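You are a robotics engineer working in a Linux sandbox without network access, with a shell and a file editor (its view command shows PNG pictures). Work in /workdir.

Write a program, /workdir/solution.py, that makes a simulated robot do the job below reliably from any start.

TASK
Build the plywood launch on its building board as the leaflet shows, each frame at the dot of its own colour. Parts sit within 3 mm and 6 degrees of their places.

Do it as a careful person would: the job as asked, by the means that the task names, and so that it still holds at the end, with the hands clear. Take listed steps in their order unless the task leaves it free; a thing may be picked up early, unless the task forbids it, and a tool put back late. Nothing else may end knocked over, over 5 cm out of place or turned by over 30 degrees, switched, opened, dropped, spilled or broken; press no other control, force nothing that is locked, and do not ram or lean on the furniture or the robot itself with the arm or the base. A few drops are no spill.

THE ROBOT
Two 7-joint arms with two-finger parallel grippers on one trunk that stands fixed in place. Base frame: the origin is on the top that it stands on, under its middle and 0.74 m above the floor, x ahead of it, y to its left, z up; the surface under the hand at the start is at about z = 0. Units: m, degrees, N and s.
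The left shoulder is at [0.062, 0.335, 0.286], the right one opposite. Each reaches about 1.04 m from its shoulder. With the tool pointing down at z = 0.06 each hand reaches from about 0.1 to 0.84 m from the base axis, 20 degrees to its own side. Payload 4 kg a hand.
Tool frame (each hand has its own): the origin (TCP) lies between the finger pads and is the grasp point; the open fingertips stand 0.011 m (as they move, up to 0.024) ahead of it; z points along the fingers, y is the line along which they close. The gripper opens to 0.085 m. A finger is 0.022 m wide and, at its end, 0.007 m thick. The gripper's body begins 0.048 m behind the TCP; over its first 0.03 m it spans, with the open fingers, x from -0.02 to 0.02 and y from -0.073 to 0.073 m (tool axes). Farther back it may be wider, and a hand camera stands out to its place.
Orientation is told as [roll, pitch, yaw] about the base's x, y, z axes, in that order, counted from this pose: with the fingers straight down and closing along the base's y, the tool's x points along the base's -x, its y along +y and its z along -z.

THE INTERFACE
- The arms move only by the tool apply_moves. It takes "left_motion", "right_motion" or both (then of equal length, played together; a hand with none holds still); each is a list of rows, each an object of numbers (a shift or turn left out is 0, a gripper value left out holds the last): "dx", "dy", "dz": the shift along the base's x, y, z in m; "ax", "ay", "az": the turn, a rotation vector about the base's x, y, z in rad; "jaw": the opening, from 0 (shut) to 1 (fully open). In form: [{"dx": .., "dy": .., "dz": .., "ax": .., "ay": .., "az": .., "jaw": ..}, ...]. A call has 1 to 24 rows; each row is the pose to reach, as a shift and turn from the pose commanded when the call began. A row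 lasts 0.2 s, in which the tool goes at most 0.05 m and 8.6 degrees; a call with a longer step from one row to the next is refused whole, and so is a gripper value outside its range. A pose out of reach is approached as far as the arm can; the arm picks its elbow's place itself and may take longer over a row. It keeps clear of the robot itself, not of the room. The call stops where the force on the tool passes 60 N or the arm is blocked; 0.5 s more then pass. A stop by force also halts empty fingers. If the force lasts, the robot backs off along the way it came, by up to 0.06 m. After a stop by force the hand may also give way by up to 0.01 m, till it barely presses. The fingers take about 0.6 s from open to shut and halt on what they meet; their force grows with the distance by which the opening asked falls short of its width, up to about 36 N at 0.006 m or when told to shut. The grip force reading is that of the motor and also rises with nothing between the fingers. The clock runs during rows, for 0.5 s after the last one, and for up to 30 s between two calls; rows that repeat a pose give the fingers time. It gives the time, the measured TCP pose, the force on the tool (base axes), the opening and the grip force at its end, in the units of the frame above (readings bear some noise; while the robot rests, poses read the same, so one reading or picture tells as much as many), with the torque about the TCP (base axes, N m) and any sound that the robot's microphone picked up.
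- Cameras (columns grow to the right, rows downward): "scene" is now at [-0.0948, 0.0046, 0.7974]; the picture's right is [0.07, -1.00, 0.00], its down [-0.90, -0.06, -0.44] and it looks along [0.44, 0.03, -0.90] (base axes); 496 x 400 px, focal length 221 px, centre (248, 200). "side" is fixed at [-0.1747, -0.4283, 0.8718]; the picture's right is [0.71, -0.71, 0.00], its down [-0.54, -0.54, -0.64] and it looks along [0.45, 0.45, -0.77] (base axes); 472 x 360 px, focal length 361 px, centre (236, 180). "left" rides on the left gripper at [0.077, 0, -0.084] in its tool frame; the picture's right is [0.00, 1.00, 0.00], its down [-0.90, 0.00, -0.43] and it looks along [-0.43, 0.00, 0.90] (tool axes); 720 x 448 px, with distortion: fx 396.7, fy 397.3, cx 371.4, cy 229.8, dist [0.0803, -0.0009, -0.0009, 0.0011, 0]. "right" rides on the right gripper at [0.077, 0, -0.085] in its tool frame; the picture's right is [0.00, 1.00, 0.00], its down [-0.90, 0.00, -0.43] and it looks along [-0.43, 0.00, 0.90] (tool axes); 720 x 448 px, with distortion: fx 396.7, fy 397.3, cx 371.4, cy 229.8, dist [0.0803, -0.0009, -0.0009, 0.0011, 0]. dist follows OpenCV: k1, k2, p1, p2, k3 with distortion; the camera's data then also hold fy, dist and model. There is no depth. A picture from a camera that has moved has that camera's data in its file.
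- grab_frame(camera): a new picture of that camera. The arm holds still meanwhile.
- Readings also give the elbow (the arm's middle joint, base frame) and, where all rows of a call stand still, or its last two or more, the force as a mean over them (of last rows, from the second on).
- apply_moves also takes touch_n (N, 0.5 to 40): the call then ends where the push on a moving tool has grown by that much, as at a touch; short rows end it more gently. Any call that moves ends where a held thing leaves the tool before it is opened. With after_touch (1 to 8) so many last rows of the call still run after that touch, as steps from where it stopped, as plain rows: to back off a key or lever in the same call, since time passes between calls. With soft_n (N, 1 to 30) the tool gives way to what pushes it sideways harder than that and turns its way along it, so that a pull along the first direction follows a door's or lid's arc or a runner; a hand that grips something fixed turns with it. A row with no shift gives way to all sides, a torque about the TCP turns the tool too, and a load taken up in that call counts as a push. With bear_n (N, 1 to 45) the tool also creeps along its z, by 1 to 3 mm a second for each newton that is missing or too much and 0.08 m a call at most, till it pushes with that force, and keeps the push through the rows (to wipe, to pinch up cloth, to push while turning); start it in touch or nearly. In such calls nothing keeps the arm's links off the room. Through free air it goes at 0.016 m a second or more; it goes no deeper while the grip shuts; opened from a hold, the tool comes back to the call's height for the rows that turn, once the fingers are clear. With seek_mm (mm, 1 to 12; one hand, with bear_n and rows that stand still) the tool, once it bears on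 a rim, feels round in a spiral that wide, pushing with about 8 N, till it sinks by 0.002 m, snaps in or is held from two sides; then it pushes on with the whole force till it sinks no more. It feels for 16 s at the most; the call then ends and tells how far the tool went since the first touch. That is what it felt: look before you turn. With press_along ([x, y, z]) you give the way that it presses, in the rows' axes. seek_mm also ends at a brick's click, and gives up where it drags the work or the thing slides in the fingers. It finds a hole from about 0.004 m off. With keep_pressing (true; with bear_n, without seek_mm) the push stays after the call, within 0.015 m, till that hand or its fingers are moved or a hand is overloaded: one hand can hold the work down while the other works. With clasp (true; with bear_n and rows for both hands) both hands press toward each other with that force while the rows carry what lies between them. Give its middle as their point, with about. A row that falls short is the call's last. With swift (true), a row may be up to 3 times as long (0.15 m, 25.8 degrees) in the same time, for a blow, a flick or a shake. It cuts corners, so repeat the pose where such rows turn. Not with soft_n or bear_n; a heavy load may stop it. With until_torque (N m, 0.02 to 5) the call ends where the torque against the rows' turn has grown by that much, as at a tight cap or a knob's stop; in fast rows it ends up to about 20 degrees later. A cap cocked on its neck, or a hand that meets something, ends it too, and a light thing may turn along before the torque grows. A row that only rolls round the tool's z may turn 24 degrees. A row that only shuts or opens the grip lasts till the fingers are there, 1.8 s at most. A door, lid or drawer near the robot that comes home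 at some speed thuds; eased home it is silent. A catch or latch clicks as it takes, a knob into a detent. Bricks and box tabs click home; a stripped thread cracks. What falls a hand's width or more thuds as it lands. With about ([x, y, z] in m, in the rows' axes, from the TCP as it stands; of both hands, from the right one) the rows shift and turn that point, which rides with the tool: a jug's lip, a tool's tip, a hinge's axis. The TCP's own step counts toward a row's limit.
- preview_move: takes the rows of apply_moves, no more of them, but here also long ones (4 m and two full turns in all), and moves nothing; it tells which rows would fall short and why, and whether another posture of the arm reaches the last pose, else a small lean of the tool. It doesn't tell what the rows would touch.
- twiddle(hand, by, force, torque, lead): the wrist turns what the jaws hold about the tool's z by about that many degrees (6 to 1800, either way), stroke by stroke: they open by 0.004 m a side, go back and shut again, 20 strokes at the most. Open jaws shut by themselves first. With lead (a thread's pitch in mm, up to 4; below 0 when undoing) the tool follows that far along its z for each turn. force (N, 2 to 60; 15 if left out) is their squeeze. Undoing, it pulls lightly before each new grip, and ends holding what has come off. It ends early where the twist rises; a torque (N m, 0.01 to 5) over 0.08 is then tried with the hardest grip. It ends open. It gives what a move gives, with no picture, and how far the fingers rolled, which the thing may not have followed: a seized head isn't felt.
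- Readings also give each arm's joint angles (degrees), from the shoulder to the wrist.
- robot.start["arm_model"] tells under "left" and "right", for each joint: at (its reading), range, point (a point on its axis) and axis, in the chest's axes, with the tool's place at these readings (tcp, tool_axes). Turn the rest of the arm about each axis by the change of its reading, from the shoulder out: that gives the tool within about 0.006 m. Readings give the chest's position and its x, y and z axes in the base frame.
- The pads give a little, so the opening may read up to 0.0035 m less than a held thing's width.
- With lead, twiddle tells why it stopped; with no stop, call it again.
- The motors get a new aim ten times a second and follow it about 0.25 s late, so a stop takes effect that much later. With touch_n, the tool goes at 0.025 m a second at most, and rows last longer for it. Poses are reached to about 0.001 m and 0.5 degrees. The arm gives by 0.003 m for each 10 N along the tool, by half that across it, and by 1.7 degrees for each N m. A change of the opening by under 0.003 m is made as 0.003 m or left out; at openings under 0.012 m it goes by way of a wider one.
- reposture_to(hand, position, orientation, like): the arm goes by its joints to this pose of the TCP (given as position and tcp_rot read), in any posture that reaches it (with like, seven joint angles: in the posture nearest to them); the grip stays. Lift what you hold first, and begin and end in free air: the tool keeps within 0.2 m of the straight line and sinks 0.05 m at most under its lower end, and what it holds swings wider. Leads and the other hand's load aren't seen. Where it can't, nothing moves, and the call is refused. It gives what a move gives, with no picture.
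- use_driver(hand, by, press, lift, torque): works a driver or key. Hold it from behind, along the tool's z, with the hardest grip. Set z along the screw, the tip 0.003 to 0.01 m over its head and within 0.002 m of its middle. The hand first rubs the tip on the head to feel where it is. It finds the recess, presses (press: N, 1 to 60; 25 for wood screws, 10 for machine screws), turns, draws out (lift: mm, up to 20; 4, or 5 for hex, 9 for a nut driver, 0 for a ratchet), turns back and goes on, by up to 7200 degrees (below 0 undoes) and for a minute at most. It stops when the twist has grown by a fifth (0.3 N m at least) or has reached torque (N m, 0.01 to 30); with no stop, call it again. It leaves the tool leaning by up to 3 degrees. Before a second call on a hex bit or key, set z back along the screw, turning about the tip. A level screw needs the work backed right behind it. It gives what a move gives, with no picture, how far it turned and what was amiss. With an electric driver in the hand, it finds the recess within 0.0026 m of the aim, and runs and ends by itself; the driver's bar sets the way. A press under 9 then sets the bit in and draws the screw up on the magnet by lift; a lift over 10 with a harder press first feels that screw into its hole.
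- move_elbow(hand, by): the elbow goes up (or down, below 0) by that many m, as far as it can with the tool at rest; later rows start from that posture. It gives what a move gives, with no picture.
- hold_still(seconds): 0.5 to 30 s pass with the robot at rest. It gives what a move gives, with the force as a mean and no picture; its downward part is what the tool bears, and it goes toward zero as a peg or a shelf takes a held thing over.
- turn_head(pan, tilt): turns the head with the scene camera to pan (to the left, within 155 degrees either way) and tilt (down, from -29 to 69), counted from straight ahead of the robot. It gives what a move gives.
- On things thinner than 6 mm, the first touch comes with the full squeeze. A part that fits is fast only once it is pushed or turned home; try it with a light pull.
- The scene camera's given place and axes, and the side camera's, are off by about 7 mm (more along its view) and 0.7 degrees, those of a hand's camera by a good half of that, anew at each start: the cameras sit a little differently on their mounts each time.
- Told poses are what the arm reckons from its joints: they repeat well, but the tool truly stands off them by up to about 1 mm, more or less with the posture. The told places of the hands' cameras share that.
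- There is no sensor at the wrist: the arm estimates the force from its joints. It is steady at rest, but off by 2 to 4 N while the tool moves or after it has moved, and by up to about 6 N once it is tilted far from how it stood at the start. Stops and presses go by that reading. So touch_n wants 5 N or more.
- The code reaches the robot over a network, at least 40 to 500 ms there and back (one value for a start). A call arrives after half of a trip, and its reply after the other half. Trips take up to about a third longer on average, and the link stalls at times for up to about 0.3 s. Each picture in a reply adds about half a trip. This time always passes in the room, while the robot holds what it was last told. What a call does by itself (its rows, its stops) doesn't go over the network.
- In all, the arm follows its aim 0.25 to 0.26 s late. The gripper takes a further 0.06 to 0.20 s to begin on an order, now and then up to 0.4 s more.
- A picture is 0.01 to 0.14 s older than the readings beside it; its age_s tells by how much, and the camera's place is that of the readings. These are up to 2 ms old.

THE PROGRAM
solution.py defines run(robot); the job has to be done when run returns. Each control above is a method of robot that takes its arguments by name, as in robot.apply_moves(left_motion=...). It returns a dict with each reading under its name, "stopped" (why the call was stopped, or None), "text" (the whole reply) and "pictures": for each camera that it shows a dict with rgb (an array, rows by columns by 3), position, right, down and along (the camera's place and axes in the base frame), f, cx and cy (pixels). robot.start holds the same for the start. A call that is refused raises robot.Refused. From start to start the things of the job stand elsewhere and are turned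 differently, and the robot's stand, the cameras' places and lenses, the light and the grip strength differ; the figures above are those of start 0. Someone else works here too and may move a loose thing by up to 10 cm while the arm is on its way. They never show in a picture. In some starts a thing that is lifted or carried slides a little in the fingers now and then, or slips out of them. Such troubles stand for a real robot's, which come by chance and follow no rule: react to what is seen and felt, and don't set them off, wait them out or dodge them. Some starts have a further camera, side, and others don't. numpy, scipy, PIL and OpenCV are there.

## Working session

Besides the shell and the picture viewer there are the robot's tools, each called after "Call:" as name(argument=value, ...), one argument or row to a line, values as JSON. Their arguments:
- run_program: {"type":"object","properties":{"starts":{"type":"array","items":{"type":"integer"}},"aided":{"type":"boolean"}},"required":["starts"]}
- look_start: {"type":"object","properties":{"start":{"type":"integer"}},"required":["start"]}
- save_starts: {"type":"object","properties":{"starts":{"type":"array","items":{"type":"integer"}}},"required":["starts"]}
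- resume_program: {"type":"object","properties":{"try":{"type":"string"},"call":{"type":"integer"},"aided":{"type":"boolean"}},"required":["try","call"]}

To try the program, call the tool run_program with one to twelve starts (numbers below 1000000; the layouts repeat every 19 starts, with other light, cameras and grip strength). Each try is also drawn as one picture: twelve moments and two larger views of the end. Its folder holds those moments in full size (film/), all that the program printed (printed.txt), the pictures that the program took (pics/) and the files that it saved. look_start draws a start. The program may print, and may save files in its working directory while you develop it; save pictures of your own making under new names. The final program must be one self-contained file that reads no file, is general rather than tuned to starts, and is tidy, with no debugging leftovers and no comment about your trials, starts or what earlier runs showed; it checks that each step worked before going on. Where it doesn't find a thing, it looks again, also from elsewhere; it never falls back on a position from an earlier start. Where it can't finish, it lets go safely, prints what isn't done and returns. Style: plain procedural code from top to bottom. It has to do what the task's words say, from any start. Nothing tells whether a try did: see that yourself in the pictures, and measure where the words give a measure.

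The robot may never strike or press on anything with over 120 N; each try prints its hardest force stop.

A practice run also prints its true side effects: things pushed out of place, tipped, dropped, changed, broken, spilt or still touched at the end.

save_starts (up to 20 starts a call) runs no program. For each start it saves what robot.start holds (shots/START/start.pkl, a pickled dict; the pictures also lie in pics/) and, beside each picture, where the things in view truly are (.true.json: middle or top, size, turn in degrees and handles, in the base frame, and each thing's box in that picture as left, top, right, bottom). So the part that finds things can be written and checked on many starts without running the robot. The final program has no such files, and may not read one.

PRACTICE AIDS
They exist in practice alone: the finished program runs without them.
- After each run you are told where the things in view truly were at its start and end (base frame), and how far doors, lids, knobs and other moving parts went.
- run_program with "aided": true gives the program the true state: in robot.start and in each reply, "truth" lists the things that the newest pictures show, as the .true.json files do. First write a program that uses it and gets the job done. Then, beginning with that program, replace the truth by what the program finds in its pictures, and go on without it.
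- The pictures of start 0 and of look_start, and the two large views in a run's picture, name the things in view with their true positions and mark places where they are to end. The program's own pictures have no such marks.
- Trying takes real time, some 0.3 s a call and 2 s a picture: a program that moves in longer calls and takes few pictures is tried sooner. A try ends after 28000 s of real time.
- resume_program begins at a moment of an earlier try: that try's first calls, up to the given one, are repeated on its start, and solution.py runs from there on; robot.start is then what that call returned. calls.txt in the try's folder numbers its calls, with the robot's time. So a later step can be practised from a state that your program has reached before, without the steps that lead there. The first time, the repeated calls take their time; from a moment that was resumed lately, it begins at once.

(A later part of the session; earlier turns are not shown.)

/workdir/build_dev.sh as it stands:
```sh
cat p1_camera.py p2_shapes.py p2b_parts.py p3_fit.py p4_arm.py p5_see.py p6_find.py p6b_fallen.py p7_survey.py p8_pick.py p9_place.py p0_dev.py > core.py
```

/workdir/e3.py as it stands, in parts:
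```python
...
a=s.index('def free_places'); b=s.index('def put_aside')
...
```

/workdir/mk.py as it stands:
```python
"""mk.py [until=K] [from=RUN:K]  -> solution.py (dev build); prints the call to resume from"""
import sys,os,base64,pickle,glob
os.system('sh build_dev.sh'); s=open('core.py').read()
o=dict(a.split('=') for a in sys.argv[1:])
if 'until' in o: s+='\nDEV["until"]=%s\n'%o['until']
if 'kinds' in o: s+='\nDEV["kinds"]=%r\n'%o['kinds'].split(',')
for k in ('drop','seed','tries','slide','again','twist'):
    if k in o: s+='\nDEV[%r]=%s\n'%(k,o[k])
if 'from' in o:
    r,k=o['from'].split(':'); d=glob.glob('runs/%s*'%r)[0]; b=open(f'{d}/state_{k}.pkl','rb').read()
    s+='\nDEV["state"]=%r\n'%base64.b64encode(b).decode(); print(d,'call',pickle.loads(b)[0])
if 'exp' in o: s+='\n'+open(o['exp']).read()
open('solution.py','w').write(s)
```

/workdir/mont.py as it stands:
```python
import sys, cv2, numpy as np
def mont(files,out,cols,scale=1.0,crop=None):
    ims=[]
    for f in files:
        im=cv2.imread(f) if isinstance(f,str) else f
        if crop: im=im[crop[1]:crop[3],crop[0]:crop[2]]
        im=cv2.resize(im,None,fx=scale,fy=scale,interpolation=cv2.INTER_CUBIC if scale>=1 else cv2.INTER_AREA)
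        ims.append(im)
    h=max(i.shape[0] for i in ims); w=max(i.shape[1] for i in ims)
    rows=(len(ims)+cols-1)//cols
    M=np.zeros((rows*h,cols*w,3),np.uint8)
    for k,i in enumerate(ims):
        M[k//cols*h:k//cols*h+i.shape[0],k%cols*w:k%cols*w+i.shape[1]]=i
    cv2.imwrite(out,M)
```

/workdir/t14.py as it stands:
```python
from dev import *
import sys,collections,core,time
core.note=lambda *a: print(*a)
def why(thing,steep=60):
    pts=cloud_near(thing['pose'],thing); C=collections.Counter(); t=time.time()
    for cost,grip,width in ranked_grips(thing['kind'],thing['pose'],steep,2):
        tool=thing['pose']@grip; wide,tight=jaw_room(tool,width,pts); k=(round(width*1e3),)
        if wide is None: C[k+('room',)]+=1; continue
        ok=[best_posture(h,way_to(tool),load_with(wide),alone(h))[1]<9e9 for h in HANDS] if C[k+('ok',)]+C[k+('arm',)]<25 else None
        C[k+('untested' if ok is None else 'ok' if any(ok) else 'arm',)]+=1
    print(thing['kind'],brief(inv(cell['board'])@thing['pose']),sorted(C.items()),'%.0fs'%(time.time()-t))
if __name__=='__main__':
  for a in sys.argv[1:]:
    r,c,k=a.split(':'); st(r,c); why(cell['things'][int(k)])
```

View /workdir/runs/026_start152/film.png

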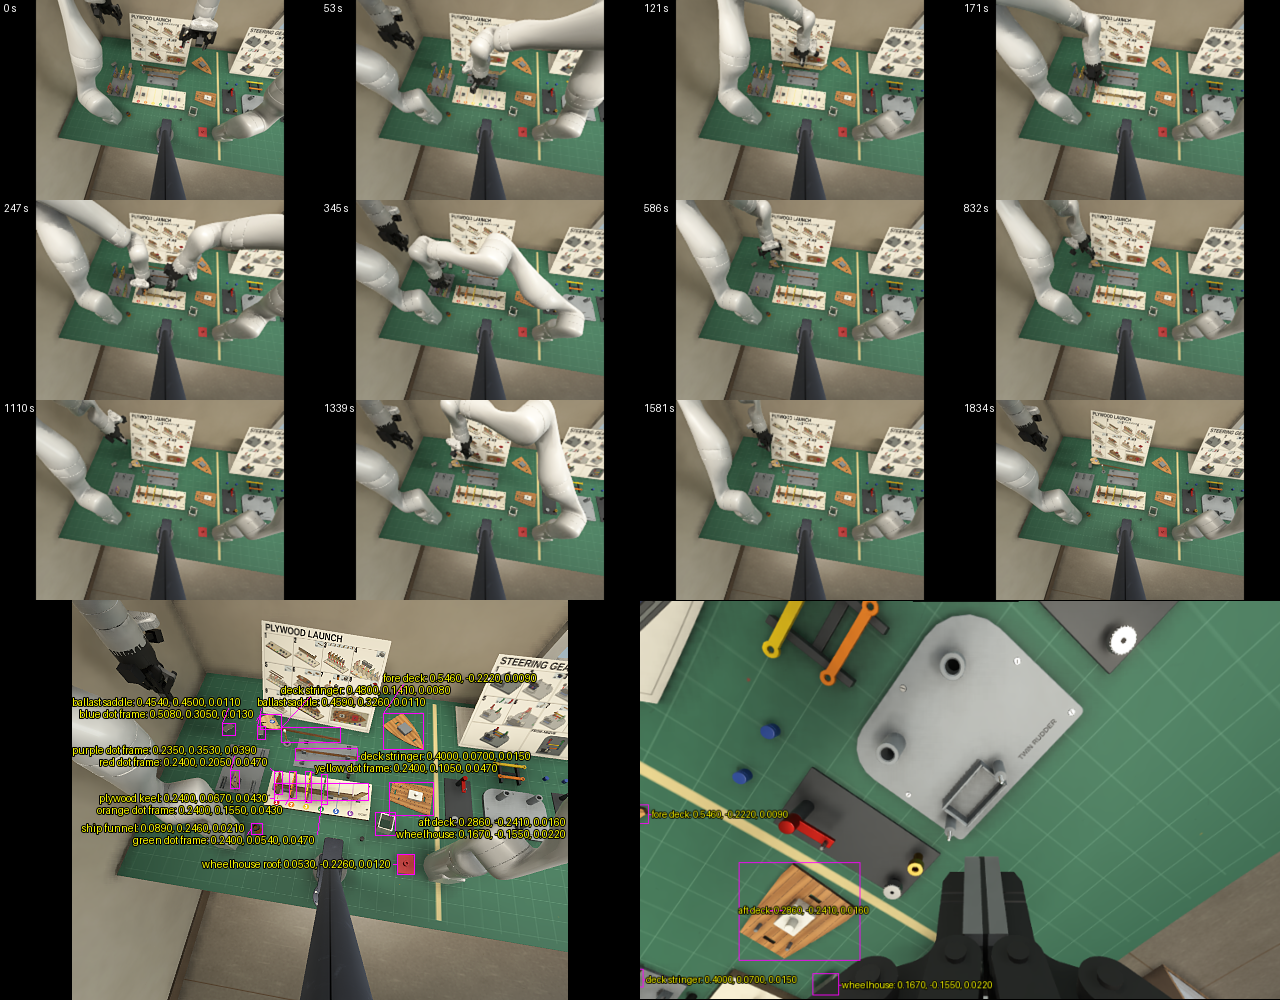

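```bash
cd /workdir && ls runs/026_start152/pics | grep png | tr '\n' ' '; echo; grep -n -i -E "left the|stopped" runs/026_start152/calls.txt | head -30; sed -n 225,262p runs/026_start152/calls.txt | cut -c1-170
```

```text
000_left.png 000_right.png 000_scene.png 000_side.png 006_left.png 008_left.png 011_left.png 014_left.png 016_left.png 023_right.png 025_right.png 028_right.png 031_right.png 033_right.png 039_left.png 041_left.png 055_left.png 056_right.png 060_left.png 061_right.png 066_left.png 067_right.png 071_left.png 072_right.png 078_left.png 080_left.png 095_left.png 096_right.png 101_left.png 102_right.png 108_left.png 109_right.png 112_left.png 113_right.png 119_left.png 121_left.png 135_left.png 136_right.png 141_left.png 142_right.png 148_left.png 149_right.png 152_left.png 153_right.png 159_left.png 161_left.png 176_left.png 177_right.png 182_left.png 183_right.png 189_left.png 190_right.png 193_left.png 194_right.png 201_right.png 203_right.png 217_left.png 218_right.png 223_left.png 224_right.png 230_left.png 231_right.png 234_left.png 235_right.png 243_left.png 245_left.png 257_left.png 260_left.png 263_left.png 267_left.png 270_left.png 273_left.png 277_left.png 279_left.png 295_left.png 298_left.png 301_left.png 305_left.png 308_left.png 311_left.png 323_left.png 327_left.png 330_left.png 333_left.png 337_left.png 340_left.png 352_left.png 355_left.png 359_left.png 362_left.png 365_left.png 369_left.png 381_left.png 384_left.png 387_left.png 391_left.png 394_left.png 398_left.png 401_left.png 413_left.png 416_left.png 419_left.png 423_left.png 426_left.png 429_left.png 440_left.png 443_left.png 446_left.png 449_left.png 453_left.png 457_left.png 460_left.png 463_left.png 466_left.png 469_left.png 475_right.png 480_left.png 483_left.png 486_left.png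 491_right.png 505_left.png 508_left.png 511_left.png 514_left.png 518_left.png 521_left.png 524_left.png 527_left.png 539_left.png 542_left.png 545_left.png 548_left.png 551_left.png 554_left.png 566_left.png 569_left.png 572_left.png 575_left.png 579_left.png 582_left.png 594_left.png 597_left.png 600_left.png 603_left.png 607_left.png 610_left.png 
225 441.2 s apply_moves
226 441.3 s grab_frame
227 448.4 s reposture_to
228 449.4 s apply_moves
229 449.6 s grab_frame
230 478.2 s reposture_to
231 479.3 s apply_moves
232 479.4 s grab_frame
233 485.5 s reposture_to
234 486.6 s apply_moves
235 486.7 s grab_frame
236 493.4 s reposture_to
237 494.4 s apply_moves
238 494.5 s grab_frame
239 509.1 s apply_moves
240 512.8 s reposture_to
241 513.0 s grab_frame
242 514.2 s apply_moves
243 514.4 s grab_frame
244 515.6 s apply_moves
245 517.3 s apply_moves
246 518.1 s apply_moves
247 519.0 s apply_moves
248 520.2 s apply_moves
249 521.0 s apply_moves
250 522.5 s apply_moves
251 523.5 s apply_moves
252 524.8 s apply_moves
253 529.2 s reposture_to
254 530.9 s hold_still
255 532.5 s hold_still
256 545.4 s reposture_to
257 547.0 s apply_moves
258 547.2 s grab_frame
259 551.5 s reposture_to
260 552.6 s apply_moves
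261 552.8 s grab_frame
262 562.1 s reposture_to
```

```bash
cd /workdir && python3 -c "
from mont import mont
d='runs/026_start152/pics/'
mont([d+f for f in ['594_left.png','597_left.png','600_left.png','603_left.png','607_left.png','610_left.png']],'view/a.png',2,1.0)"
```

```text
(no output)
```

View /workdir/view/a.png

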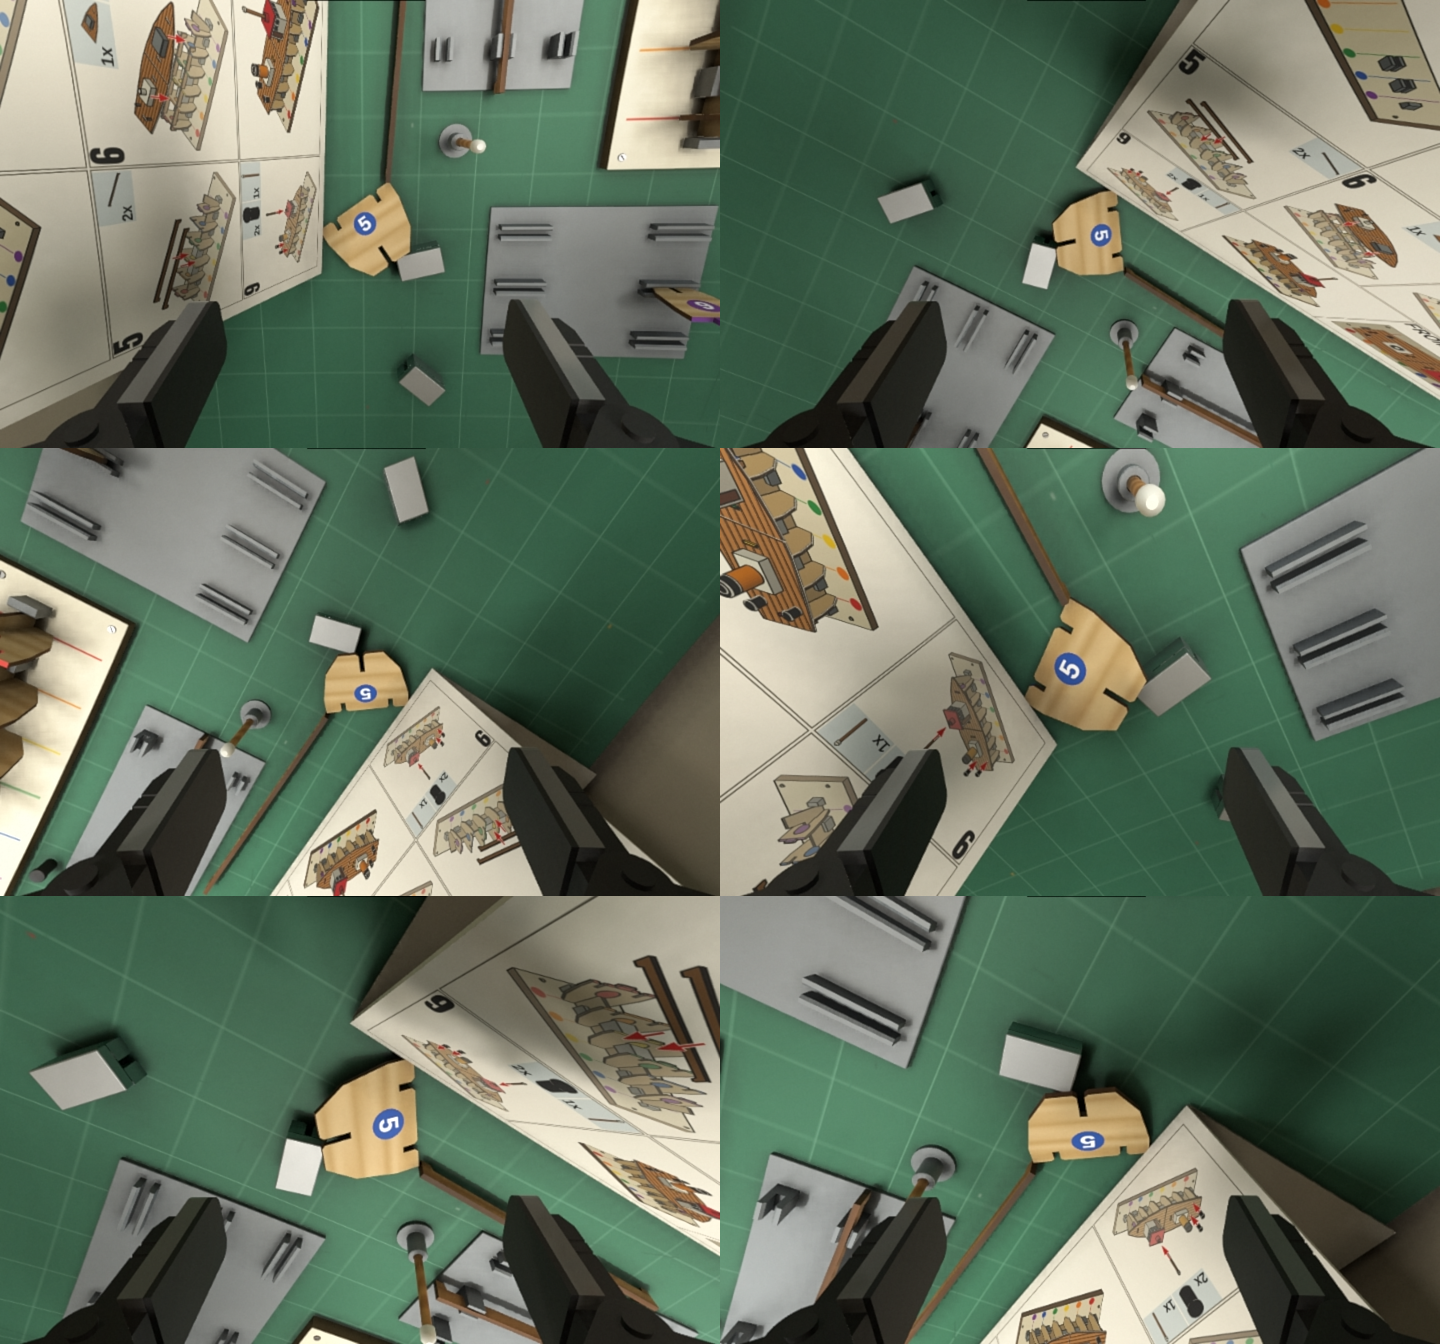

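```bash
cd /workdir && python3 -c "
from mont import mont
d='runs/026_start152/pics/'
mont([d+f+'_left.png' for f in ['267','279','305','333','365','394','423','453','486','518','548','575']],'view/a.png',3,1.0,crop=(140,40,600,400))"
```

```text
(no output)
```

View /workdir/view/a.png

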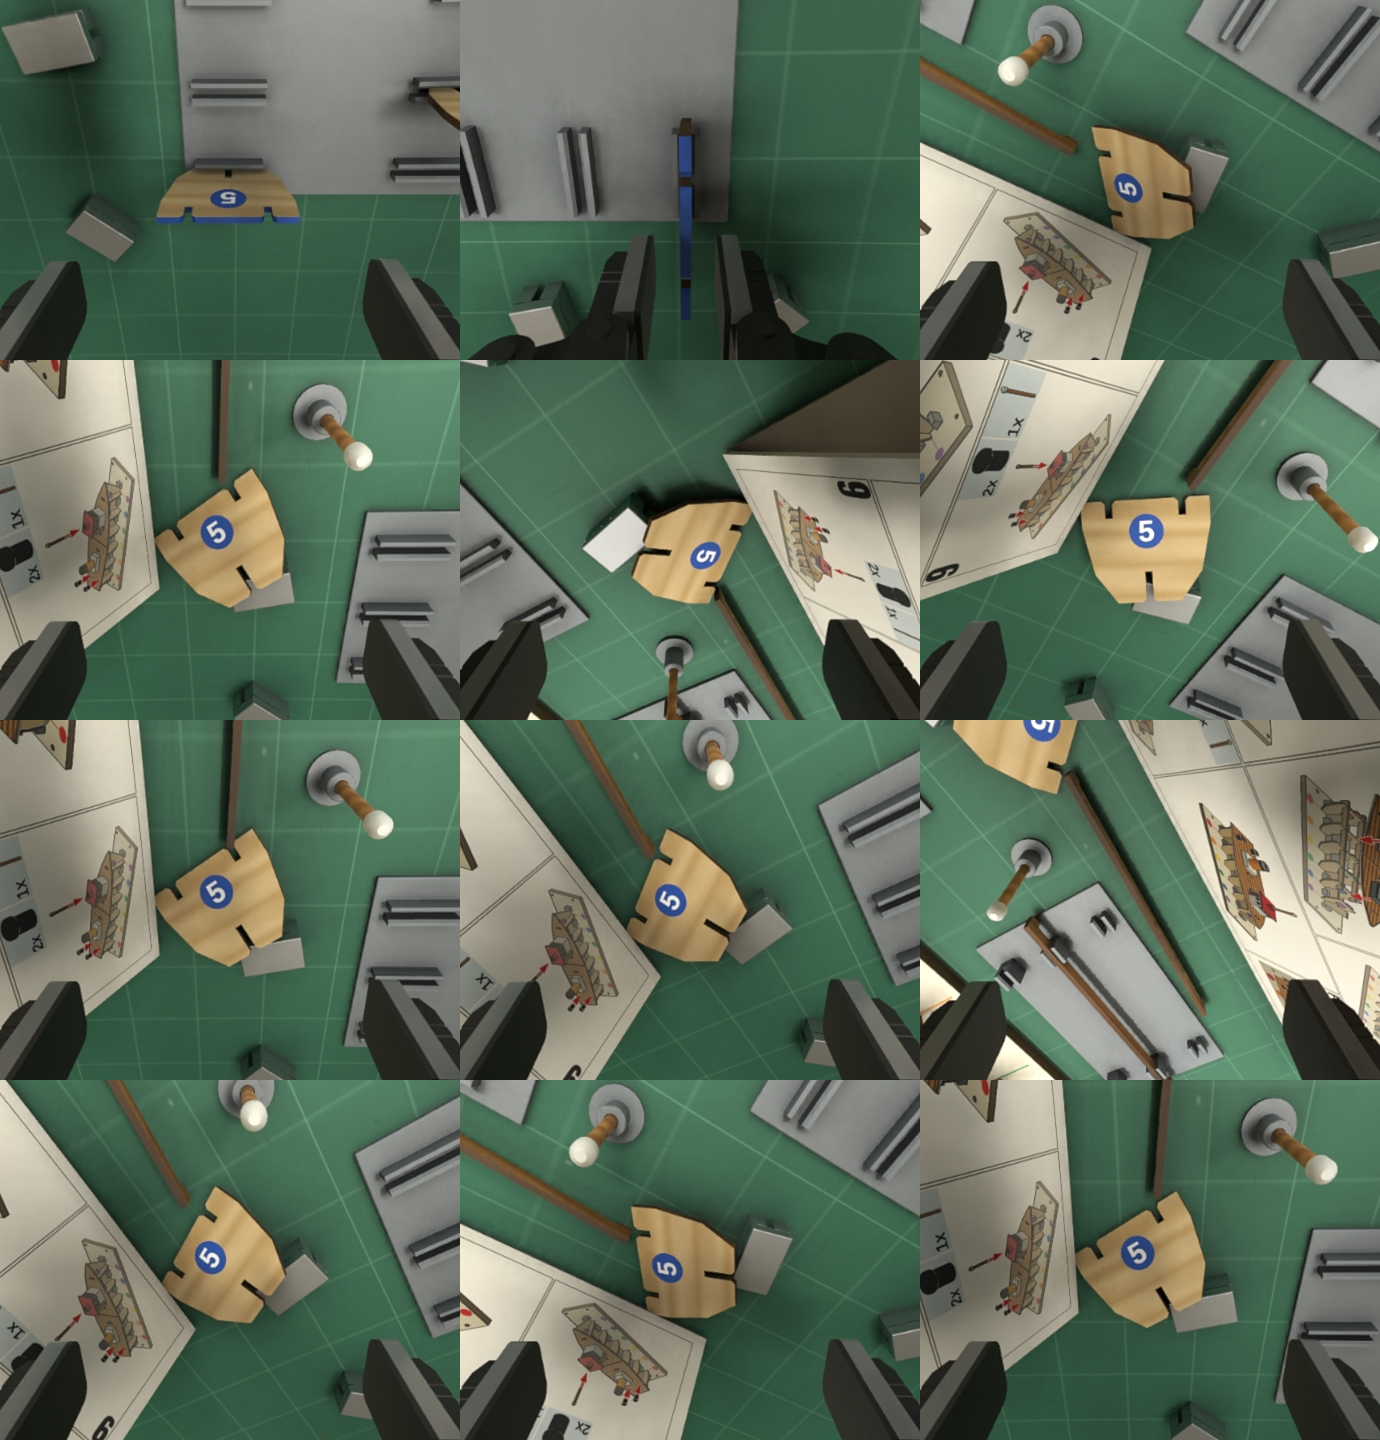

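```bash
cd /workdir && cat ends.py && python3 ends.py 026 && cat t24.py && cat sm.py
```

```text
"""ends.py RUN: the watcher's last picture of each try"""
import sys,glob,os,cv2,json,numpy as np
ims=[]
for d in sorted(glob.glob('runs/%s_*'%sys.argv[1]),key=lambda d:int(d.split('start')[1])):
    fs=sorted(glob.glob(d+'/pics/*.png'),key=lambda f:int(os.path.basename(f).split('_')[0]))[-2:]
    f=max(fs,key=lambda f:json.load(open(f[:-4]+'.json'))['along'][2])
    im=cv2.imread(f); im=(255*(im/255.)**.75).astype(np.uint8)[60:440,130:610]; im=cv2.resize(im,None,fx=.8,fy=.8,interpolation=cv2.INTER_AREA)
    cv2.putText(im,d.split('_')[1],(3,15),0,.5,(0,255,255),1); ims.append(im)
while len(ims)%4: ims.append(ims[0]*0)
cv2.imwrite('view/a.png',np.vstack([np.hstack(ims[i:i+4]) for i in range(0,len(ims),4)]))
"""for closer dumps: note pose as spot_fallen would, then plan grip and push"""
from t18 import *
from t14 import why
import sys,core,time
def prep(d,n):
    e=[e for e in index((d[:3],)) if e['dir'].endswith(d) and e['n']==n][0]
    thing,views,middle,rch,T0=lost(e['dir']+'/lost_%d.pkl'%n); T=cell['board']@e['T']; kind=thing['kind']
    if FITS[kind][0]==0: T=T@turn('z',np.degrees(np.arctan2(T[2,1],T[2,0])))
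    F,o=laid_flat(kind,T); note_pose(thing,T if o>.0022 else F,np.zeros(6)); return thing,views
if __name__=='__main__':
  for a in sys.argv[1:]:
    d,n=a.split(':'); thing,views=prep(d,int(n)); why(thing); t=time.time()
    print(plan_grip(thing,True) is not None,'%.0fs'%(time.time()-t)); t=time.time()
    p=plan_push(thing); print('push',DEV.get('push') if p else None,p and np.round(cell['board'][:3,:3].T@p[3]*1e3),'%.0fs'%(time.time()-t))
"""sm.py RUN: one line for each part that had trouble"""
import sys,re,glob
for f in sorted(glob.glob('runs/%s*/notes.txt'%sys.argv[1])):
    print(f.split('/')[1]); parts=[]
    for l in open(f):
        if not l[:4].strip().isdigit(): continue
        c,t=l[:4].strip(),l[10:].strip()
        if t.startswith('=== part'): parts.append([c+' '+' '.join(t.split()[2:]).split(' call')[0]+':']); continue
        if not parts: parts.append(['survey:'])
        p=parts[-1]; nums=lambda s:','.join('%d'%round(float(x)) for x in re.findall(r'-?\d+\.\d+',s))
        if t.startswith('DROP'): p.append('D')
        elif t.startswith('LOST'): p.append('' if p[-1]=='D' else 'SLIP@'+c)
        elif t.startswith('closer'): p.append('[%s %s]'%(re.search(r'(True|False) (\S+)',t)[2],nums(t.split('[')[1].split(']')[0])))
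        elif t.startswith('fallen') and float(t.split('[')[0].split()[-1])<.45: p.append('unseen')
        elif t.startswith('grip'): p.append('g%s/%d'%(t.split(' w ')[1].split()[0].replace('.0',''),round(float(t.split('cost ')[1].split()[0]))))
        elif t.startswith('meet'): p.append('H%d'%round(float(t.split()[1])))
        elif t.startswith('aside'): p.append('A')
        elif t.startswith('NEIGHBOUR'): p.append('N(%s)'%t[10:])
        elif t.startswith('twist') and abs(float(t.split()[3]))>2.5: p.append('tw(%s %s)'%(t.split()[1],t.split()[3]))
        elif t.startswith('way out') and '[0.0 0.0 0.0' not in t.replace('-0.0','0.0'): p.append('W')
        elif t.startswith('FORCED'): p.append('f')
        elif t.startswith('shove'): p.append('P(%s)'%','.join(t.split('[')[-1].replace('.','').replace(']','').split()[:2]))
        elif t.startswith('slid') and 'stopped' in t: p.append('stuck')
        elif t.startswith('SKIP'): p.append('SKIP')
        elif t.startswith('gap') and float(t.split()[1])>3: p.append(t.replace(' ',''))
        elif t.startswith('done'): p.append('ok')
        elif t.startswith('TROUBLE') and not re.search('slipped|pushed along|another grip',t): p.append('!%s %s!'%(c,re.sub(r'\bthe ','',t[8:])[:48]))
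    for p in parts:
        s=' '.join(x for x in p if x)
        if re.search(r'\bD\b|!|SLIP|gap',s) : print('  ',s)
    print('   last:',parts[-1][0],parts[-1][-1])
```

View /workdir/view/a.png

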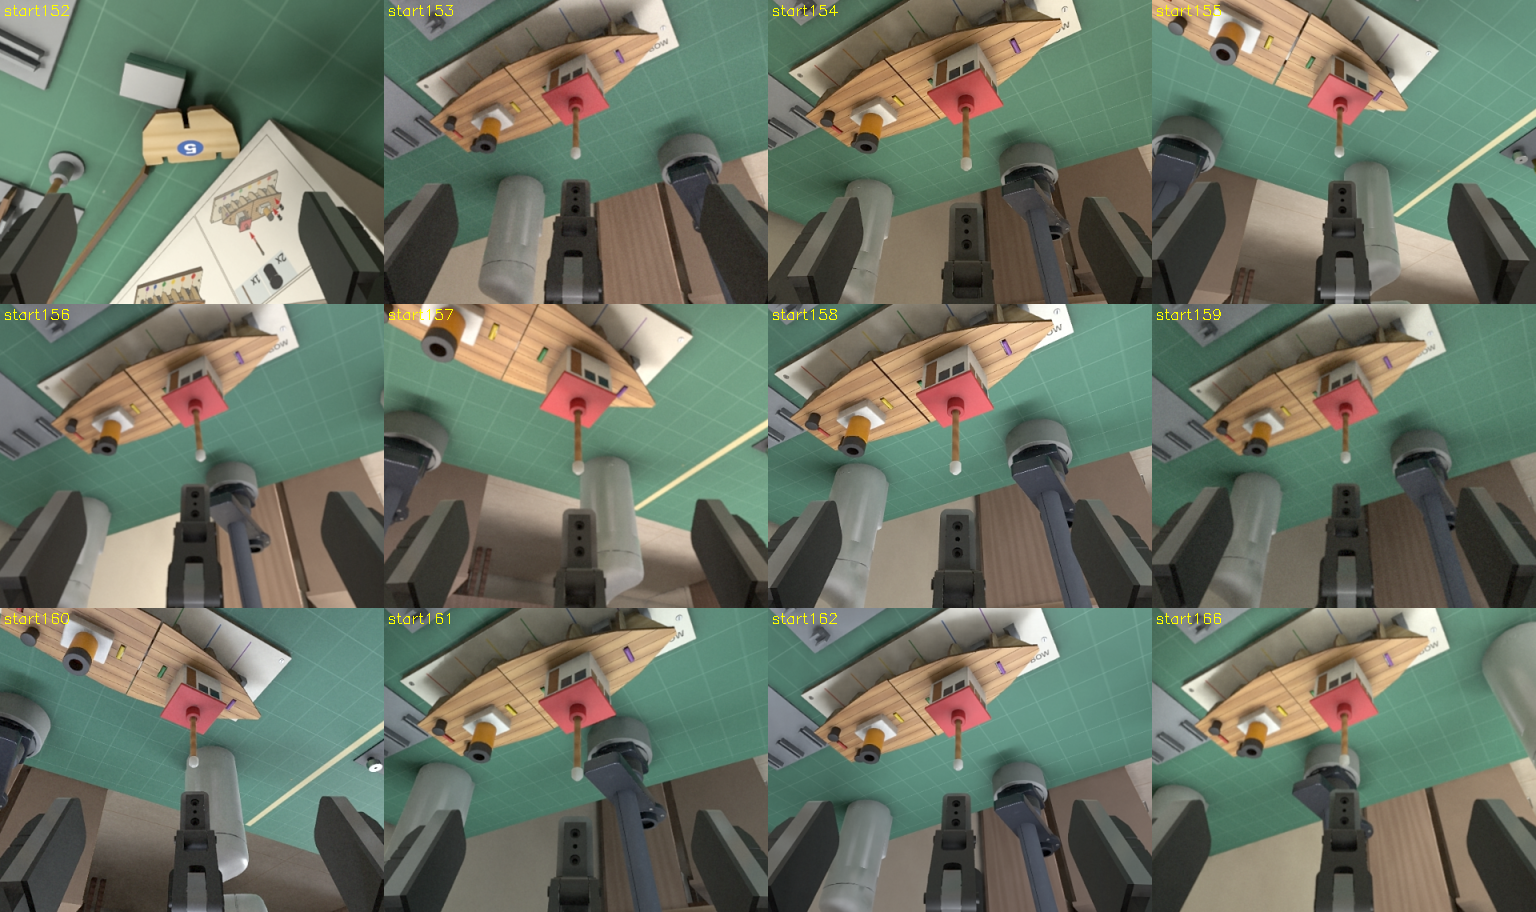

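```bash
cd /workdir && python3 mk.py tries=4
```

```text
(no output)
```

Call:
run_program(
  starts=[152,161,159],
)

```text
start 152: the program ran to its end; ended at 1460 s after 802 calls; force stops 0; side effects: none; picture: runs/027_start152/film.png
truly, at the start (base frame, m): plywood keel middle [0.445, 0.067, 0.035], turned -90.0 degrees; red dot frame middle [0.235, 0.405, 0.039], turned -90.0 degrees; orange dot frame middle [0.365, 0.3, 0.035], turned -90.0 degrees; yellow dot frame middle [0.365, 0.353, 0.039], turned -90.0 degrees; green dot frame middle [0.235, 0.3, 0.039], turned -90.0 degrees; blue dot frame middle [0.365, 0.405, 0.035], turned -90.0 degrees; purple dot frame middle [0.235, 0.353, 0.039], turned -90.0 degrees; ballast saddle middle [0.458, 0.325, 0.011], turned 11.0 degrees; ballast saddle middle [0.454, 0.45, 0.011], turned 138.0 degrees; deck stringer middle [0.477, 0.142, 0.008], turned -93.0 degrees; deck stringer middle [0.4, 0.07, 0.015], turned -90.0 degrees; aft deck middle [0.286, -0.241, 0.016], turned -97.0 degrees; fore deck middle [0.546, -0.222, 0.009], turned -135.0 degrees; wheelhouse middle [0.167, -0.155, 0.022], turned -9.0 degrees; wheelhouse roof middle [0.053, -0.226, 0.012], turned -177.0 degrees; ship funnel middle [0.089, 0.246, 0.021], turned 64.0 degrees
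truly, at the end (base frame, m): plywood keel middle [0.24, 0.067, 0.043], turned -90.0 degrees; red dot frame middle [0.24, 0.205, 0.046], turned -90.0 degrees; orange dot frame middle [0.24, 0.155, 0.043], turned 90.0 degrees; yellow dot frame middle [0.24, 0.105, 0.047], turned 90.0 degrees; green dot frame middle [0.24, 0.054, 0.046], turned 89.0 degrees; blue dot frame middle [0.24, 0.005, 0.043], turned 92.0 degrees; purple dot frame middle [0.24, -0.043, 0.046], turned 90.0 degrees; ballast saddle middle [0.24, 0.079, 0.045], turned 90.0 degrees; ballast saddle middle [0.24, 0.129, 0.045], turned 90.0 degrees; deck stringer middle [0.262, 0.104, 0.066], turned 90.0 degrees; deck stringer middle [0.218, 0.104, 0.066], turned 90.0 degrees; aft deck middle [0.241, 0.149, 0.09], turned -90.0 degrees; fore deck middle [0.241, -0.005, 0.083], turned -90.0 degrees; wheelhouse middle [0.241, 0.013, 0.1], turned -90.0 degrees; wheelhouse roof middle [0.242, 0.013, 0.127], turned -90.0 degrees; ship funnel middle [0.241, 0.139, 0.113], turned 63.0 degrees
the red frame slipped out of the fingers
The launch is built.
t 1459.9 calls 802 real 962

start 161: the program ran to its end; ended at 1753 s after 851 calls; force stops 0; side effects: none; picture: runs/027_start161/film.png
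truly, at the start (base frame, m): plywood keel middle [0.395, 0.017, 0.035], turned -90.0 degrees; red dot frame middle [0.185, 0.355, 0.039], turned -90.0 degrees; orange dot frame middle [0.315, 0.25, 0.035], turned -90.0 degrees; yellow dot frame middle [0.315, 0.303, 0.039], turned -90.0 degrees; green dot frame middle [0.185, 0.25, 0.039], turned -90.0 degrees; blue dot frame middle [0.315, 0.355, 0.035], turned -90.0 degrees; purple dot frame middle [0.185, 0.303, 0.039], turned -90.0 degrees; ballast saddle middle [0.39, 0.209, 0.011], turned -106.0 degrees; ballast saddle middle [0.404, 0.352, 0.011], turned -1.0 degrees; deck stringer middle [0.083, 0.086, 0.008], turned 89.0 degrees; deck stringer middle [0.159, -0.088, 0.015], turned 7.0 degrees; aft deck middle [0.279, -0.256, 0.016], turned -99.0 degrees; fore deck middle [0.475, -0.285, 0.009], turned -63.0 degrees; wheelhouse middle [0.322, -0.123, 0.022], turned 174.0 degrees; wheelhouse roof middle [0.101, -0.198, 0.012], turned -35.0 degrees; ship funnel middle [0.299, 0.188, 0.021], turned -139.0 degrees
truly, at the end (base frame, m): plywood keel middle [0.19, 0.017, 0.043], turned -90.0 degrees; red dot frame middle [0.19, 0.154, 0.046], turned -90.0 degrees; orange dot frame middle [0.19, 0.105, 0.043], turned -90.0 degrees; yellow dot frame middle [0.19, 0.055, 0.047], turned 90.0 degrees; green dot frame middle [0.19, 0.005, 0.046], turned 90.0 degrees; blue dot frame middle [0.19, -0.045, 0.043], turned 90.0 degrees; purple dot frame middle [0.19, -0.093, 0.046], turned -90.0 degrees; ballast saddle middle [0.19, 0.029, 0.045], turned -90.0 degrees; ballast saddle middle [0.19, 0.079, 0.045], turned -90.0 degrees; deck stringer middle [0.168, 0.056, 0.066], turned 90.0 degrees; deck stringer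 middle [0.212, 0.054, 0.066], turned 90.0 degrees; aft deck middle [0.19, 0.1, 0.09], turned -89.0 degrees; fore deck middle [0.19, -0.055, 0.083], turned -90.0 degrees; wheelhouse middle [0.191, -0.036, 0.1], turned -90.0 degrees; wheelhouse roof middle [0.191, -0.037, 0.127], turned 90.0 degrees; ship funnel middle [0.19, 0.09, 0.113], turned 72.0 degrees
the mast lay badly and was pushed along
The launch is built.
t 1752.7 calls 851 real 2240

start 159: the program ran to its end; ended at 1825 s after 821 calls; force stops 0; side effects: none; picture: runs/027_start159/film.png
truly, at the start (base frame, m): plywood keel middle [0.445, 0.067, 0.035], turned -90.0 degrees; red dot frame middle [0.235, 0.405, 0.039], turned -90.0 degrees; orange dot frame middle [0.365, 0.3, 0.035], turned -90.0 degrees; yellow dot frame middle [0.365, 0.353, 0.039], turned -90.0 degrees; green dot frame middle [0.235, 0.3, 0.039], turned -90.0 degrees; blue dot frame middle [0.365, 0.405, 0.035], turned -90.0 degrees; purple dot frame middle [0.235, 0.353, 0.039], turned -90.0 degrees; ballast saddle middle [0.542, 0.446, 0.011], turned -22.0 degrees; ballast saddle middle [0.473, 0.432, 0.011], turned -154.0 degrees; deck stringer middle [0.329, -0.018, 0.008], turned -89.0 degrees; deck stringer middle [0.402, 0.019, 0.014], turned 87.0 degrees; aft deck middle [0.283, -0.248, 0.016], turned 5.0 degrees; fore deck middle [0.561, -0.236, 0.009], turned -94.0 degrees; wheelhouse middle [0.41, -0.174, 0.022], turned -19.0 degrees; wheelhouse roof middle [0.063, -0.221, 0.012], turned -100.0 degrees; ship funnel middle [0.064, 0.087, 0.021], turned 163.0 degrees
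truly, at the end (base frame, m): plywood keel middle [0.24, 0.067, 0.043], turned -90.0 degrees; red dot frame middle [0.24, 0.205, 0.046], turned -90.0 degrees; orange dot frame middle [0.24, 0.155, 0.043], turned 90.0 degrees; yellow dot frame middle [0.24, 0.105, 0.047], turned -90.0 degrees; green dot frame middle [0.24, 0.055, 0.046], turned -90.0 degrees; blue dot frame middle [0.24, 0.005, 0.043], turned -90.0 degrees; purple dot frame middle [0.24, -0.042, 0.046], turned 90.0 degrees; ballast saddle middle [0.24, 0.079, 0.045], turned 89.0 degrees; deck stringer middle [0.218, 0.104, 0.066], turned -90.0 degrees; deck stringer middle [0.262, 0.104, 0.066], turned 90.0 degrees; aft deck middle [0.239, 0.15, 0.09], turned -90.0 degrees; fore deck middle [0.241, -0.005, 0.083], turned -90.0 degrees; wheelhouse middle [0.241, 0.013, 0.1], turned -90.0 degrees; wheelhouse roof middle [0.24, 0.012, 0.127], turned 90.0 degrees; ship funnel middle [0.239, 0.14, 0.113], turned 11.0 degrees; deck bollard middle [0.215, 0.189, 0.086], turned -155.0 degrees
the saddle slipped out of the fingers
no hand can get at the stringer
The launch is built.
t 1824.8 calls 821 real 1594
```

```bash
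cd /workdir && python3 sm.py 027 | cut -c1-300; echo; grep -n -E "mast" runs/027_start161/notes.txt | cut -c1-200 | head -30; echo; awk '/=== part 9 /,/=== part 11 /' runs/027_start159/notes.txt | grep -v -E "view|held" | cut -c1-200 | head -40
```

```text
027_start152
   60 1 red frame: g4/1 SLIP@72 [0.78 -200,-4,4,0,0,0] g4/2 ok
   last: 762 18 mast: ok
027_start159
   321 8 saddle: g23.8/1 SLIP@334 [0.82 -233,316,0,0,0,58] g23.8/0 ok
   393 9 stringer: !393 no hand can get at stringer! [0.96 221,88,0,0,0,0] g4/2 ok
   last: 772 18 mast: ok
027_start161
   last: 743 18 mast: ok

19:  28   79 spot mast 0.26 [-118.5 -148.5 4.0 | -0.0 -0.0 90.0]
461: 743 1381 === part 18 mast call 743 real 812
462: 743 1381 shove mast right [-116.9 -210.9 30.8 | -0.0 -25.0 -178.6] [-0. 11.  0.]
465: 752 1430 TROUBLE the mast lay badly and was pushed along
466: 766 1467 fallen mast 0.61 [0.1 -23.6 15.3 | 87.8 22.2 80.8] borne 0.39
468: 777 1519 closer mast True 0.4 [48.3 -37.3 16.5 | -88.3 55.1 -85.9] borne 0.39 
470: 805 1606 fallen mast 0.62 [-14.7 189.3 -0.1 | 0.0 -0.0 137.9] borne 0.35
472: 815 1664 closer mast True 0.68 [-14.8 189.5 4.3 | -0.0 -0.0 25.7] borne 0.99 
474: 815 1664 grip mast left cost 0.2 [0.0 0.0 86.1 | 0.0 0.0 -150.0] w 8.6 24.6
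475: 818 1693 close mast 0.65 [-0.4 -0.3 0.0 | -0.0 0.0 -0.5] 
476: 820 1694 close mast 0.62 [-0.0 -0.0 -0.0 | -0.0 -0.0 -0.1] 
495: 849 1740  done mast [0.6 0.4 -0.4 | 0.4 0.1 -59.5] 0.83 

 393  846 === part 9 stringer call 393 real 478
 393  846 TROUBLE no hand can get at the stringer
 402  901 fallen stringer 0.72 [222.9 98.5 2.0 | 90.0 0.0 0.5] borne 1.20
 402  901 dump 3
 411  960 closer stringer True 0.96 [221.4 88.2 -0.2 | -0.0 0.0 0.5] borne 1.22 
 411  960 dump 4
 411  960 grip stringer left cost 2.4 [25.0 0.0 31.0 | 0.0 0.0 180.0] w 4.0 15.0
 414  999 close stringer 1.0 [0.6 0.3 0.1 | 0.0 -0.0 0.2] 
 416 1001 close stringer 1.0 [-0.2 0.5 0.2 | -0.0 -0.0 -0.1] 
 418 1005 down None [0.0 -0.2 0.1 | 0.0 -0.1 -0.3] [0.0, -2.0, 0.8]
 419 1007 shut 0.0039 27.2 [0.0, -2.1, 0.9]
 419 1007 way out [0.0 0.0 0.0 | 0.0 0.0 0.0]
 425 1016 watch [99.4 105.0 247.7 | 0.0 -20.0 -90.0] 8.6
 435 1031  miss [ 0.3 -0.2 17.9  2.8 -0.8 -0.2]
 439 1040  in None [1.0 0.3 -0.2 | 0.2 -0.2 -0.0] [-2.0, -2.0, 8.6]
 441 1040  gap -0.9
 445 1047  done stringer [1.1 0.6 -0.8 | 0.2 -0.2 -0.2] 0.81 
 447 1056 === part 10 stringer call 447 real 1081
 447 1056 grip stringer left cost 1.1 [25.0 0.0 31.0 | 0.0 0.0 180.0] w 4.0 20.0
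 450 1068 close stringer 0.99 [0.4 1.2 0.1 | 0.0 0.0 -0.7] 
 452 1070 close stringer 0.98 [0.5 -0.3 0.2 | -0.1 -0.0 0.0] 
 455 1074 down None [0.4 0.2 -0.2 | 0.1 0.4 0.1] [-0.4, -2.2, 0.6]
 456 1076 shut 0.0039 26.9 [-0.3, -1.9, 0.0]
 461 1084 watch [190.1 111.6 247.6 | -0.0 -20.0 -135.0] 7.2
 470 1097  miss [ -0.1   2.   18.    6.8 -12.8 -13.6]
 475 1103  miss [ 1.7  0.6 17.   5.2 -4.   4. ]
 480 1109  miss [ 0.1 -0.1 17.5 -3.6 -1.8  6.3]
 484 1118  in None [-0.7 -0.2 0.3 | -0.5 -0.1 -0.1] [1.6, -1.3, 9.3]
 486 1118  gap -0.3
 490 1125  done stringer [0.6 0.2 -0.5 | -0.1 0.1 179.9] 0.86 
 491 1133 === part 11 aft deck call 491 real 1129
```

```bash
cd /workdir && cat t18.py t14.py | cut -c1-260; grep -n "def " dev.py t1[0-3].py t1[5-7].py | cut -c1-140; head -22 runs/027_start159/notes.txt | cut -c1-120 | grep stringer
```

```text
"""index of dumps: kind, stage, share, pose"""
from dev import *
import re
def index(runs=('019','021')):
    out=[]
    for r in runs:
        for d in sorted(glob.glob('runs/%s_*'%r)):
            L=open(d+'/notes.txt').read().splitlines()
            for i,l in enumerate(L):
                m=re.match(r' *\d+ +\d+ dump (\d+)',l)
                if m:
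                    p=L[i-1][10:].strip(); stage=p.split()[0]
                    mm=re.match(r'\w+ (.*?) (True |False )?(\d\.\d+) \[(.*?)\]',p)
                    if not mm: continue
                    v=[float(x) for x in mm[4].replace('|',' ').split()]
                    out.append(dict(dir=d,n=int(m[1]),stage=stage,kind=mm[1],share=float(mm[3]),T=pose(np.array(v[:3])*MM,Rotation.from_euler('xyz',v[3:],degrees=True).as_matrix())))
    return out
if __name__=='__main__':
    I=index(); S={}
    for e in I:
        if e['stage']=='closer' and e['share']>.8:
            thing,views,middle,rch,T0=lost(e['dir']+'/lost_%d.pkl'%e['n']); T=cell['board']@e['T']; k=e['kind']
            for V in views:
                m=cv2.erode(silhouette(V,[(SHAPES[k],T)]),np.ones((3,3)))>0
                m&=(V['blocked']==0)&(silhouette(V,[o for o in obstacles(thing) if not any(o[0] is SHAPES[a] for a in ('board','keel rack','frame rack'))])==0)
                t=tints(V)[m]
                if len(t): S.setdefault(k,[]).append(t[np.random.default_rng(0).integers(0,len(t),300)])
    pickle.dump({k:np.concatenate(v) for k,v in S.items()},open('cache/paints.pkl','wb'))
    print({k:len(v) for k,v in S.items()})
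from dev import *
import sys,collections,core,time
core.note=lambda *a: print(*a)
def why(thing,steep=60):
    pts=cloud_near(thing['pose'],thing); C=collections.Counter(); t=time.time()
    for cost,grip,width in ranked_grips(thing['kind'],thing['pose'],steep,2):
        tool=thing['pose']@grip; wide,tight=jaw_room(tool,width,pts); k=(round(width*1e3),)
        if wide is None: C[k+('room',)]+=1; continue
        ok=[best_posture(h,way_to(tool),load_with(wide),alone(h))[1]<9e9 for h in HANDS] if C[k+('ok',)]+C[k+('arm',)]<25 else None
        C[k+('untested' if ok is None else 'ok' if any(ok) else 'arm',)]+=1
    print(thing['kind'],brief(inv(cell['board'])@thing['pose']),sorted(C.items()),'%.0fs'%(time.time()-t))
if __name__=='__main__':
  for a in sys.argv[1:]:
    r,c,k=a.split(':'); st(r,c); why(cell['things'][int(k)])
dev.py:5:def load(f,err=None):
dev.py:11:def ortho(V,T,xr,yr,res=0.25,grid=10,label=True):
dev.py:28:def R4(n): return load(f'runs/004_start0/pics/{n:03d}_right.png',E4R)
dev.py:29:def vstack(ims):
dev.py:31:def hstack(ims):
dev.py:33:def bright(im,g=0.6): return (255*(im/255.)**g).astype(np.uint8)
dev.py:35:def overlay(V,things,scale=2,crop=None,screens=(),g=0.75,pad=14):
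dev.py:44:def fit_dims(builder,par,obs,groups=None,gs=(.002,.002,.0005,.002,.002,.02),vs=(.0002,)*3+(.0005,)*3,ps=1.0,reaches=(3,3,2,2,1.3,1
dev.py:49:    def P(i,x): return obs[i][1]@nudge(x[n+6*obs[i][2]:][:6])@nudge(x[n+6*G+6*i:][:6])
dev.py:77:def L4(n): return load(f'runs/004_start0/pics/{n:03d}_left.png',E4L)
dev.py:81:    def __init__(s,n):
dev.py:83:    def reposture_to(s,hand,position,orientation,like):
dev.py:86:    def apply_moves(s,**k):
dev.py:94:def truth(n):
dev.py:96:def true_board(n):
dev.py:98:def fake(n):
dev.py:102:def true_things(n):
dev.py:108:def data(n):
dev.py:122:def rundir(r): return glob.glob('runs/%03d*'%r if isinstance(r,int) else 'runs/%s*'%r)[0]
dev.py:123:def kept(r):
dev.py:128:def kview(k):
dev.py:132:def kshow(k,scale=2,pad=25,plain=False,last=1,size=None):
dev.py:138:def grid(ims,cols,f='view/a.png'): cv2.imwrite(f,vstack([hstack(ims[i:i+cols]) for i in range(0,len(ims),cols)]))
dev.py:139:def obs_of(K,names,most=8):
dev.py:147:def put_state(s):
dev.py:150:def st(r,call):
dev.py:152:def picfiles(d):
dev.py:154:def lost(f):
dev.py:159:def pshow(V,kind,T,size=250,pad=25,others=()):
t10.py:5:def first(m): return {**m,'solids':m['solids'][:1]}
t11.py:6:def evshow(V,kind,others,T,pad):
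t12.py:6:def merits(view,B):
t12.py:22:def ev():
t12.py:30:def MERIT(bright,mat):
  26   83 spot stringer 0.33 [186.4 163.5 -2.9 | -0.1 0.7 177.0]
  26   83 spot stringer 0.22 [185.7 162.9 -0.6 | -0.1 -1.0 177.9]
```

```bash
cd /workdir && sed -n '1,10p;94,107p;147,165p' dev.py | cut -c1-330; ls runs | tr '\n' ' ' | sed 's/_start/:/g' | cut -c1-1500
```

```text
import json,glob,os
from core import *
from mont import mont
MOUNT=pose((0.077,0,-0.0845),np.array([[0,1,0],[-0.90183,0,-0.43209],[-0.43209,0,0.90183]]).T)
def load(f,err=None):
    c=json.load(open(f[:-4]+'.json')); rgb=cv2.imread(f)[...,::-1].copy()
    R=np.array([c['right'],c['down'],c['along']]).T; u,s,v=np.linalg.svd(R); R=u@v
    V=dict(rgb=rgb,told=pose(c['position'],R),K=np.array([[c['f'],0,c['cx']],[0,c.get('fy',c['f']),c['cy']],[0,0,1.]]),dist=np.array(c.get('dist',[0]*5),float),name=f,screens=[])
    V['pose']=V['told']@(nudge(np.array(err)) if err is not None else np.eye(4)); V['tool']=V['told']@inv(MOUNT)
    return V
def truth(n):
    return json.load(open(f'shots/{n%19}/pics/000_scene.true.json'))['things']
def true_board(n):
    k=truth(n)[0]['centre']; return shift(k[0]-.205,k[1]+.138,0)@turn('z',-90)
def fake(n):
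    F=Fake(n); cell.update(mat={},robot=F,start=F.start,reading=F.r,board=true_board(n),mount={},held={},things=[],fixtures=[],parked={},leaflets=[true_board(n)@shift(.082,.287),true_board(n)@shift(.826,.277)]); return F
DATA={1:'007',3:'007',8:'007',24:'008',29:'008',31:'008',32:'008',33:'008',36:'008',37:'008'}
KIND={'plywood keel':'keel','ballast saddle':'saddle','deck stringer':'stringer','wheelhouse roof':'roof','ship funnel':'funnel'}
def true_things(n):
    out=[]
    for t in truth(n):
        k=KIND.get(t['name'],t['name'].replace(' dot','')); out.append((k,shift(t['centre'][0],t['centre'][1],t['foot_top_z'][0])@turn('z',t['yaw'])))
    return out
LEAF={1:(58.3,284.3,.2),3:(67.7,269.4,3.1),24:(66.6,279.5,.3),8:(75,279.4,0),29:(12.3,286.8,-.2),31:(104.3,282.4,-1.1),32:(75.3,278.4,-.1),33:(81.5,279.2,-.5),36:(67.6,249.7,.4),37:(74.2,278.7,.3)}
def put_state(s):
    for t in s['things']: t.setdefault('tries',1)
    cell.update(s); cell['fixtures']=[(SHAPES[a],T) for a,T in s['fixtures']]; cell['reading']=s['now']
def st(r,call):
    put_state(pickle.load(open(rundir(r)+'/st_%s.pkl'%call,'rb'))[1])
def picfiles(d):
    n=pickle.load(open(d+'/kept.pkl','rb'))[0]; return sorted(glob.glob(d+'/pics/*.png'),key=lambda f:int(os.path.basename(f).split('_')[0]))[-n:]
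def lost(f):
    k,s,views,tr,middle,reach_,T=pickle.load(open(f,'rb')); put_state(s); fs=picfiles(os.path.dirname(f)); DEV['truth']=tr
    for V in views:
        V['screens']=[(hand_shape(V['opening']),V['tool'])]; V['rgb']=cv2.imread(fs[V['n']-1])[...,::-1].copy(); V['blocked']=np.unpackbits(V['blocked']).reshape(V['rgb'].shape[:2])
    return cell['things'][k],views,middle,reach_,T
def pshow(V,kind,T,size=250,pad=25,others=()):
    m=SHAPES[kind]; px=project(V,carry(T,m['points'])); h,w=V['rgb'].shape[:2]; c=(px.min(0)+px.max(0))/2; r=min(np.ptp(px,axis=0).max()/2+pad,220)
    c=np.clip(c,r,[w-r,h-r]); return overlay(V,[(m,T)],size/2/r,(c[0]-r,c[1]-r,c[0]+r,c[1]+r),screens=others)
002:1 003:0 004:0 005:0 006:1 006:2 006:3 007:1 007:3 007:8 008:24 008:29 008:31 008:32 008:33 008:36 008:37 009:0 010:0 011:1 011:2 011:3 012:2 013:2 014:2 015:2 016:40 016:41 016:42 016:44 016:45 016:47 017:0 018:57 018:58 018:59 018:60 018:62 018:63 019:57 019:60 019:63 020:0 021:76 021:77 021:78 021:79 021:81 021:82 022:79 023:79 024:100 024:101 024:102 024:103 024:104 024:105 024:106 024:95 024:96 024:97 024:98 024:99 025:125 025:126 025:127 025:128 025:129 025:130 025:131 025:132 025:134 025:136 025:138 025:140 026:152 026:153 026:154 026:155 026:156 026:157 026:158 026:159 026:160 026:161 026:162 026:166 027:152 027:159 027:161 
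```

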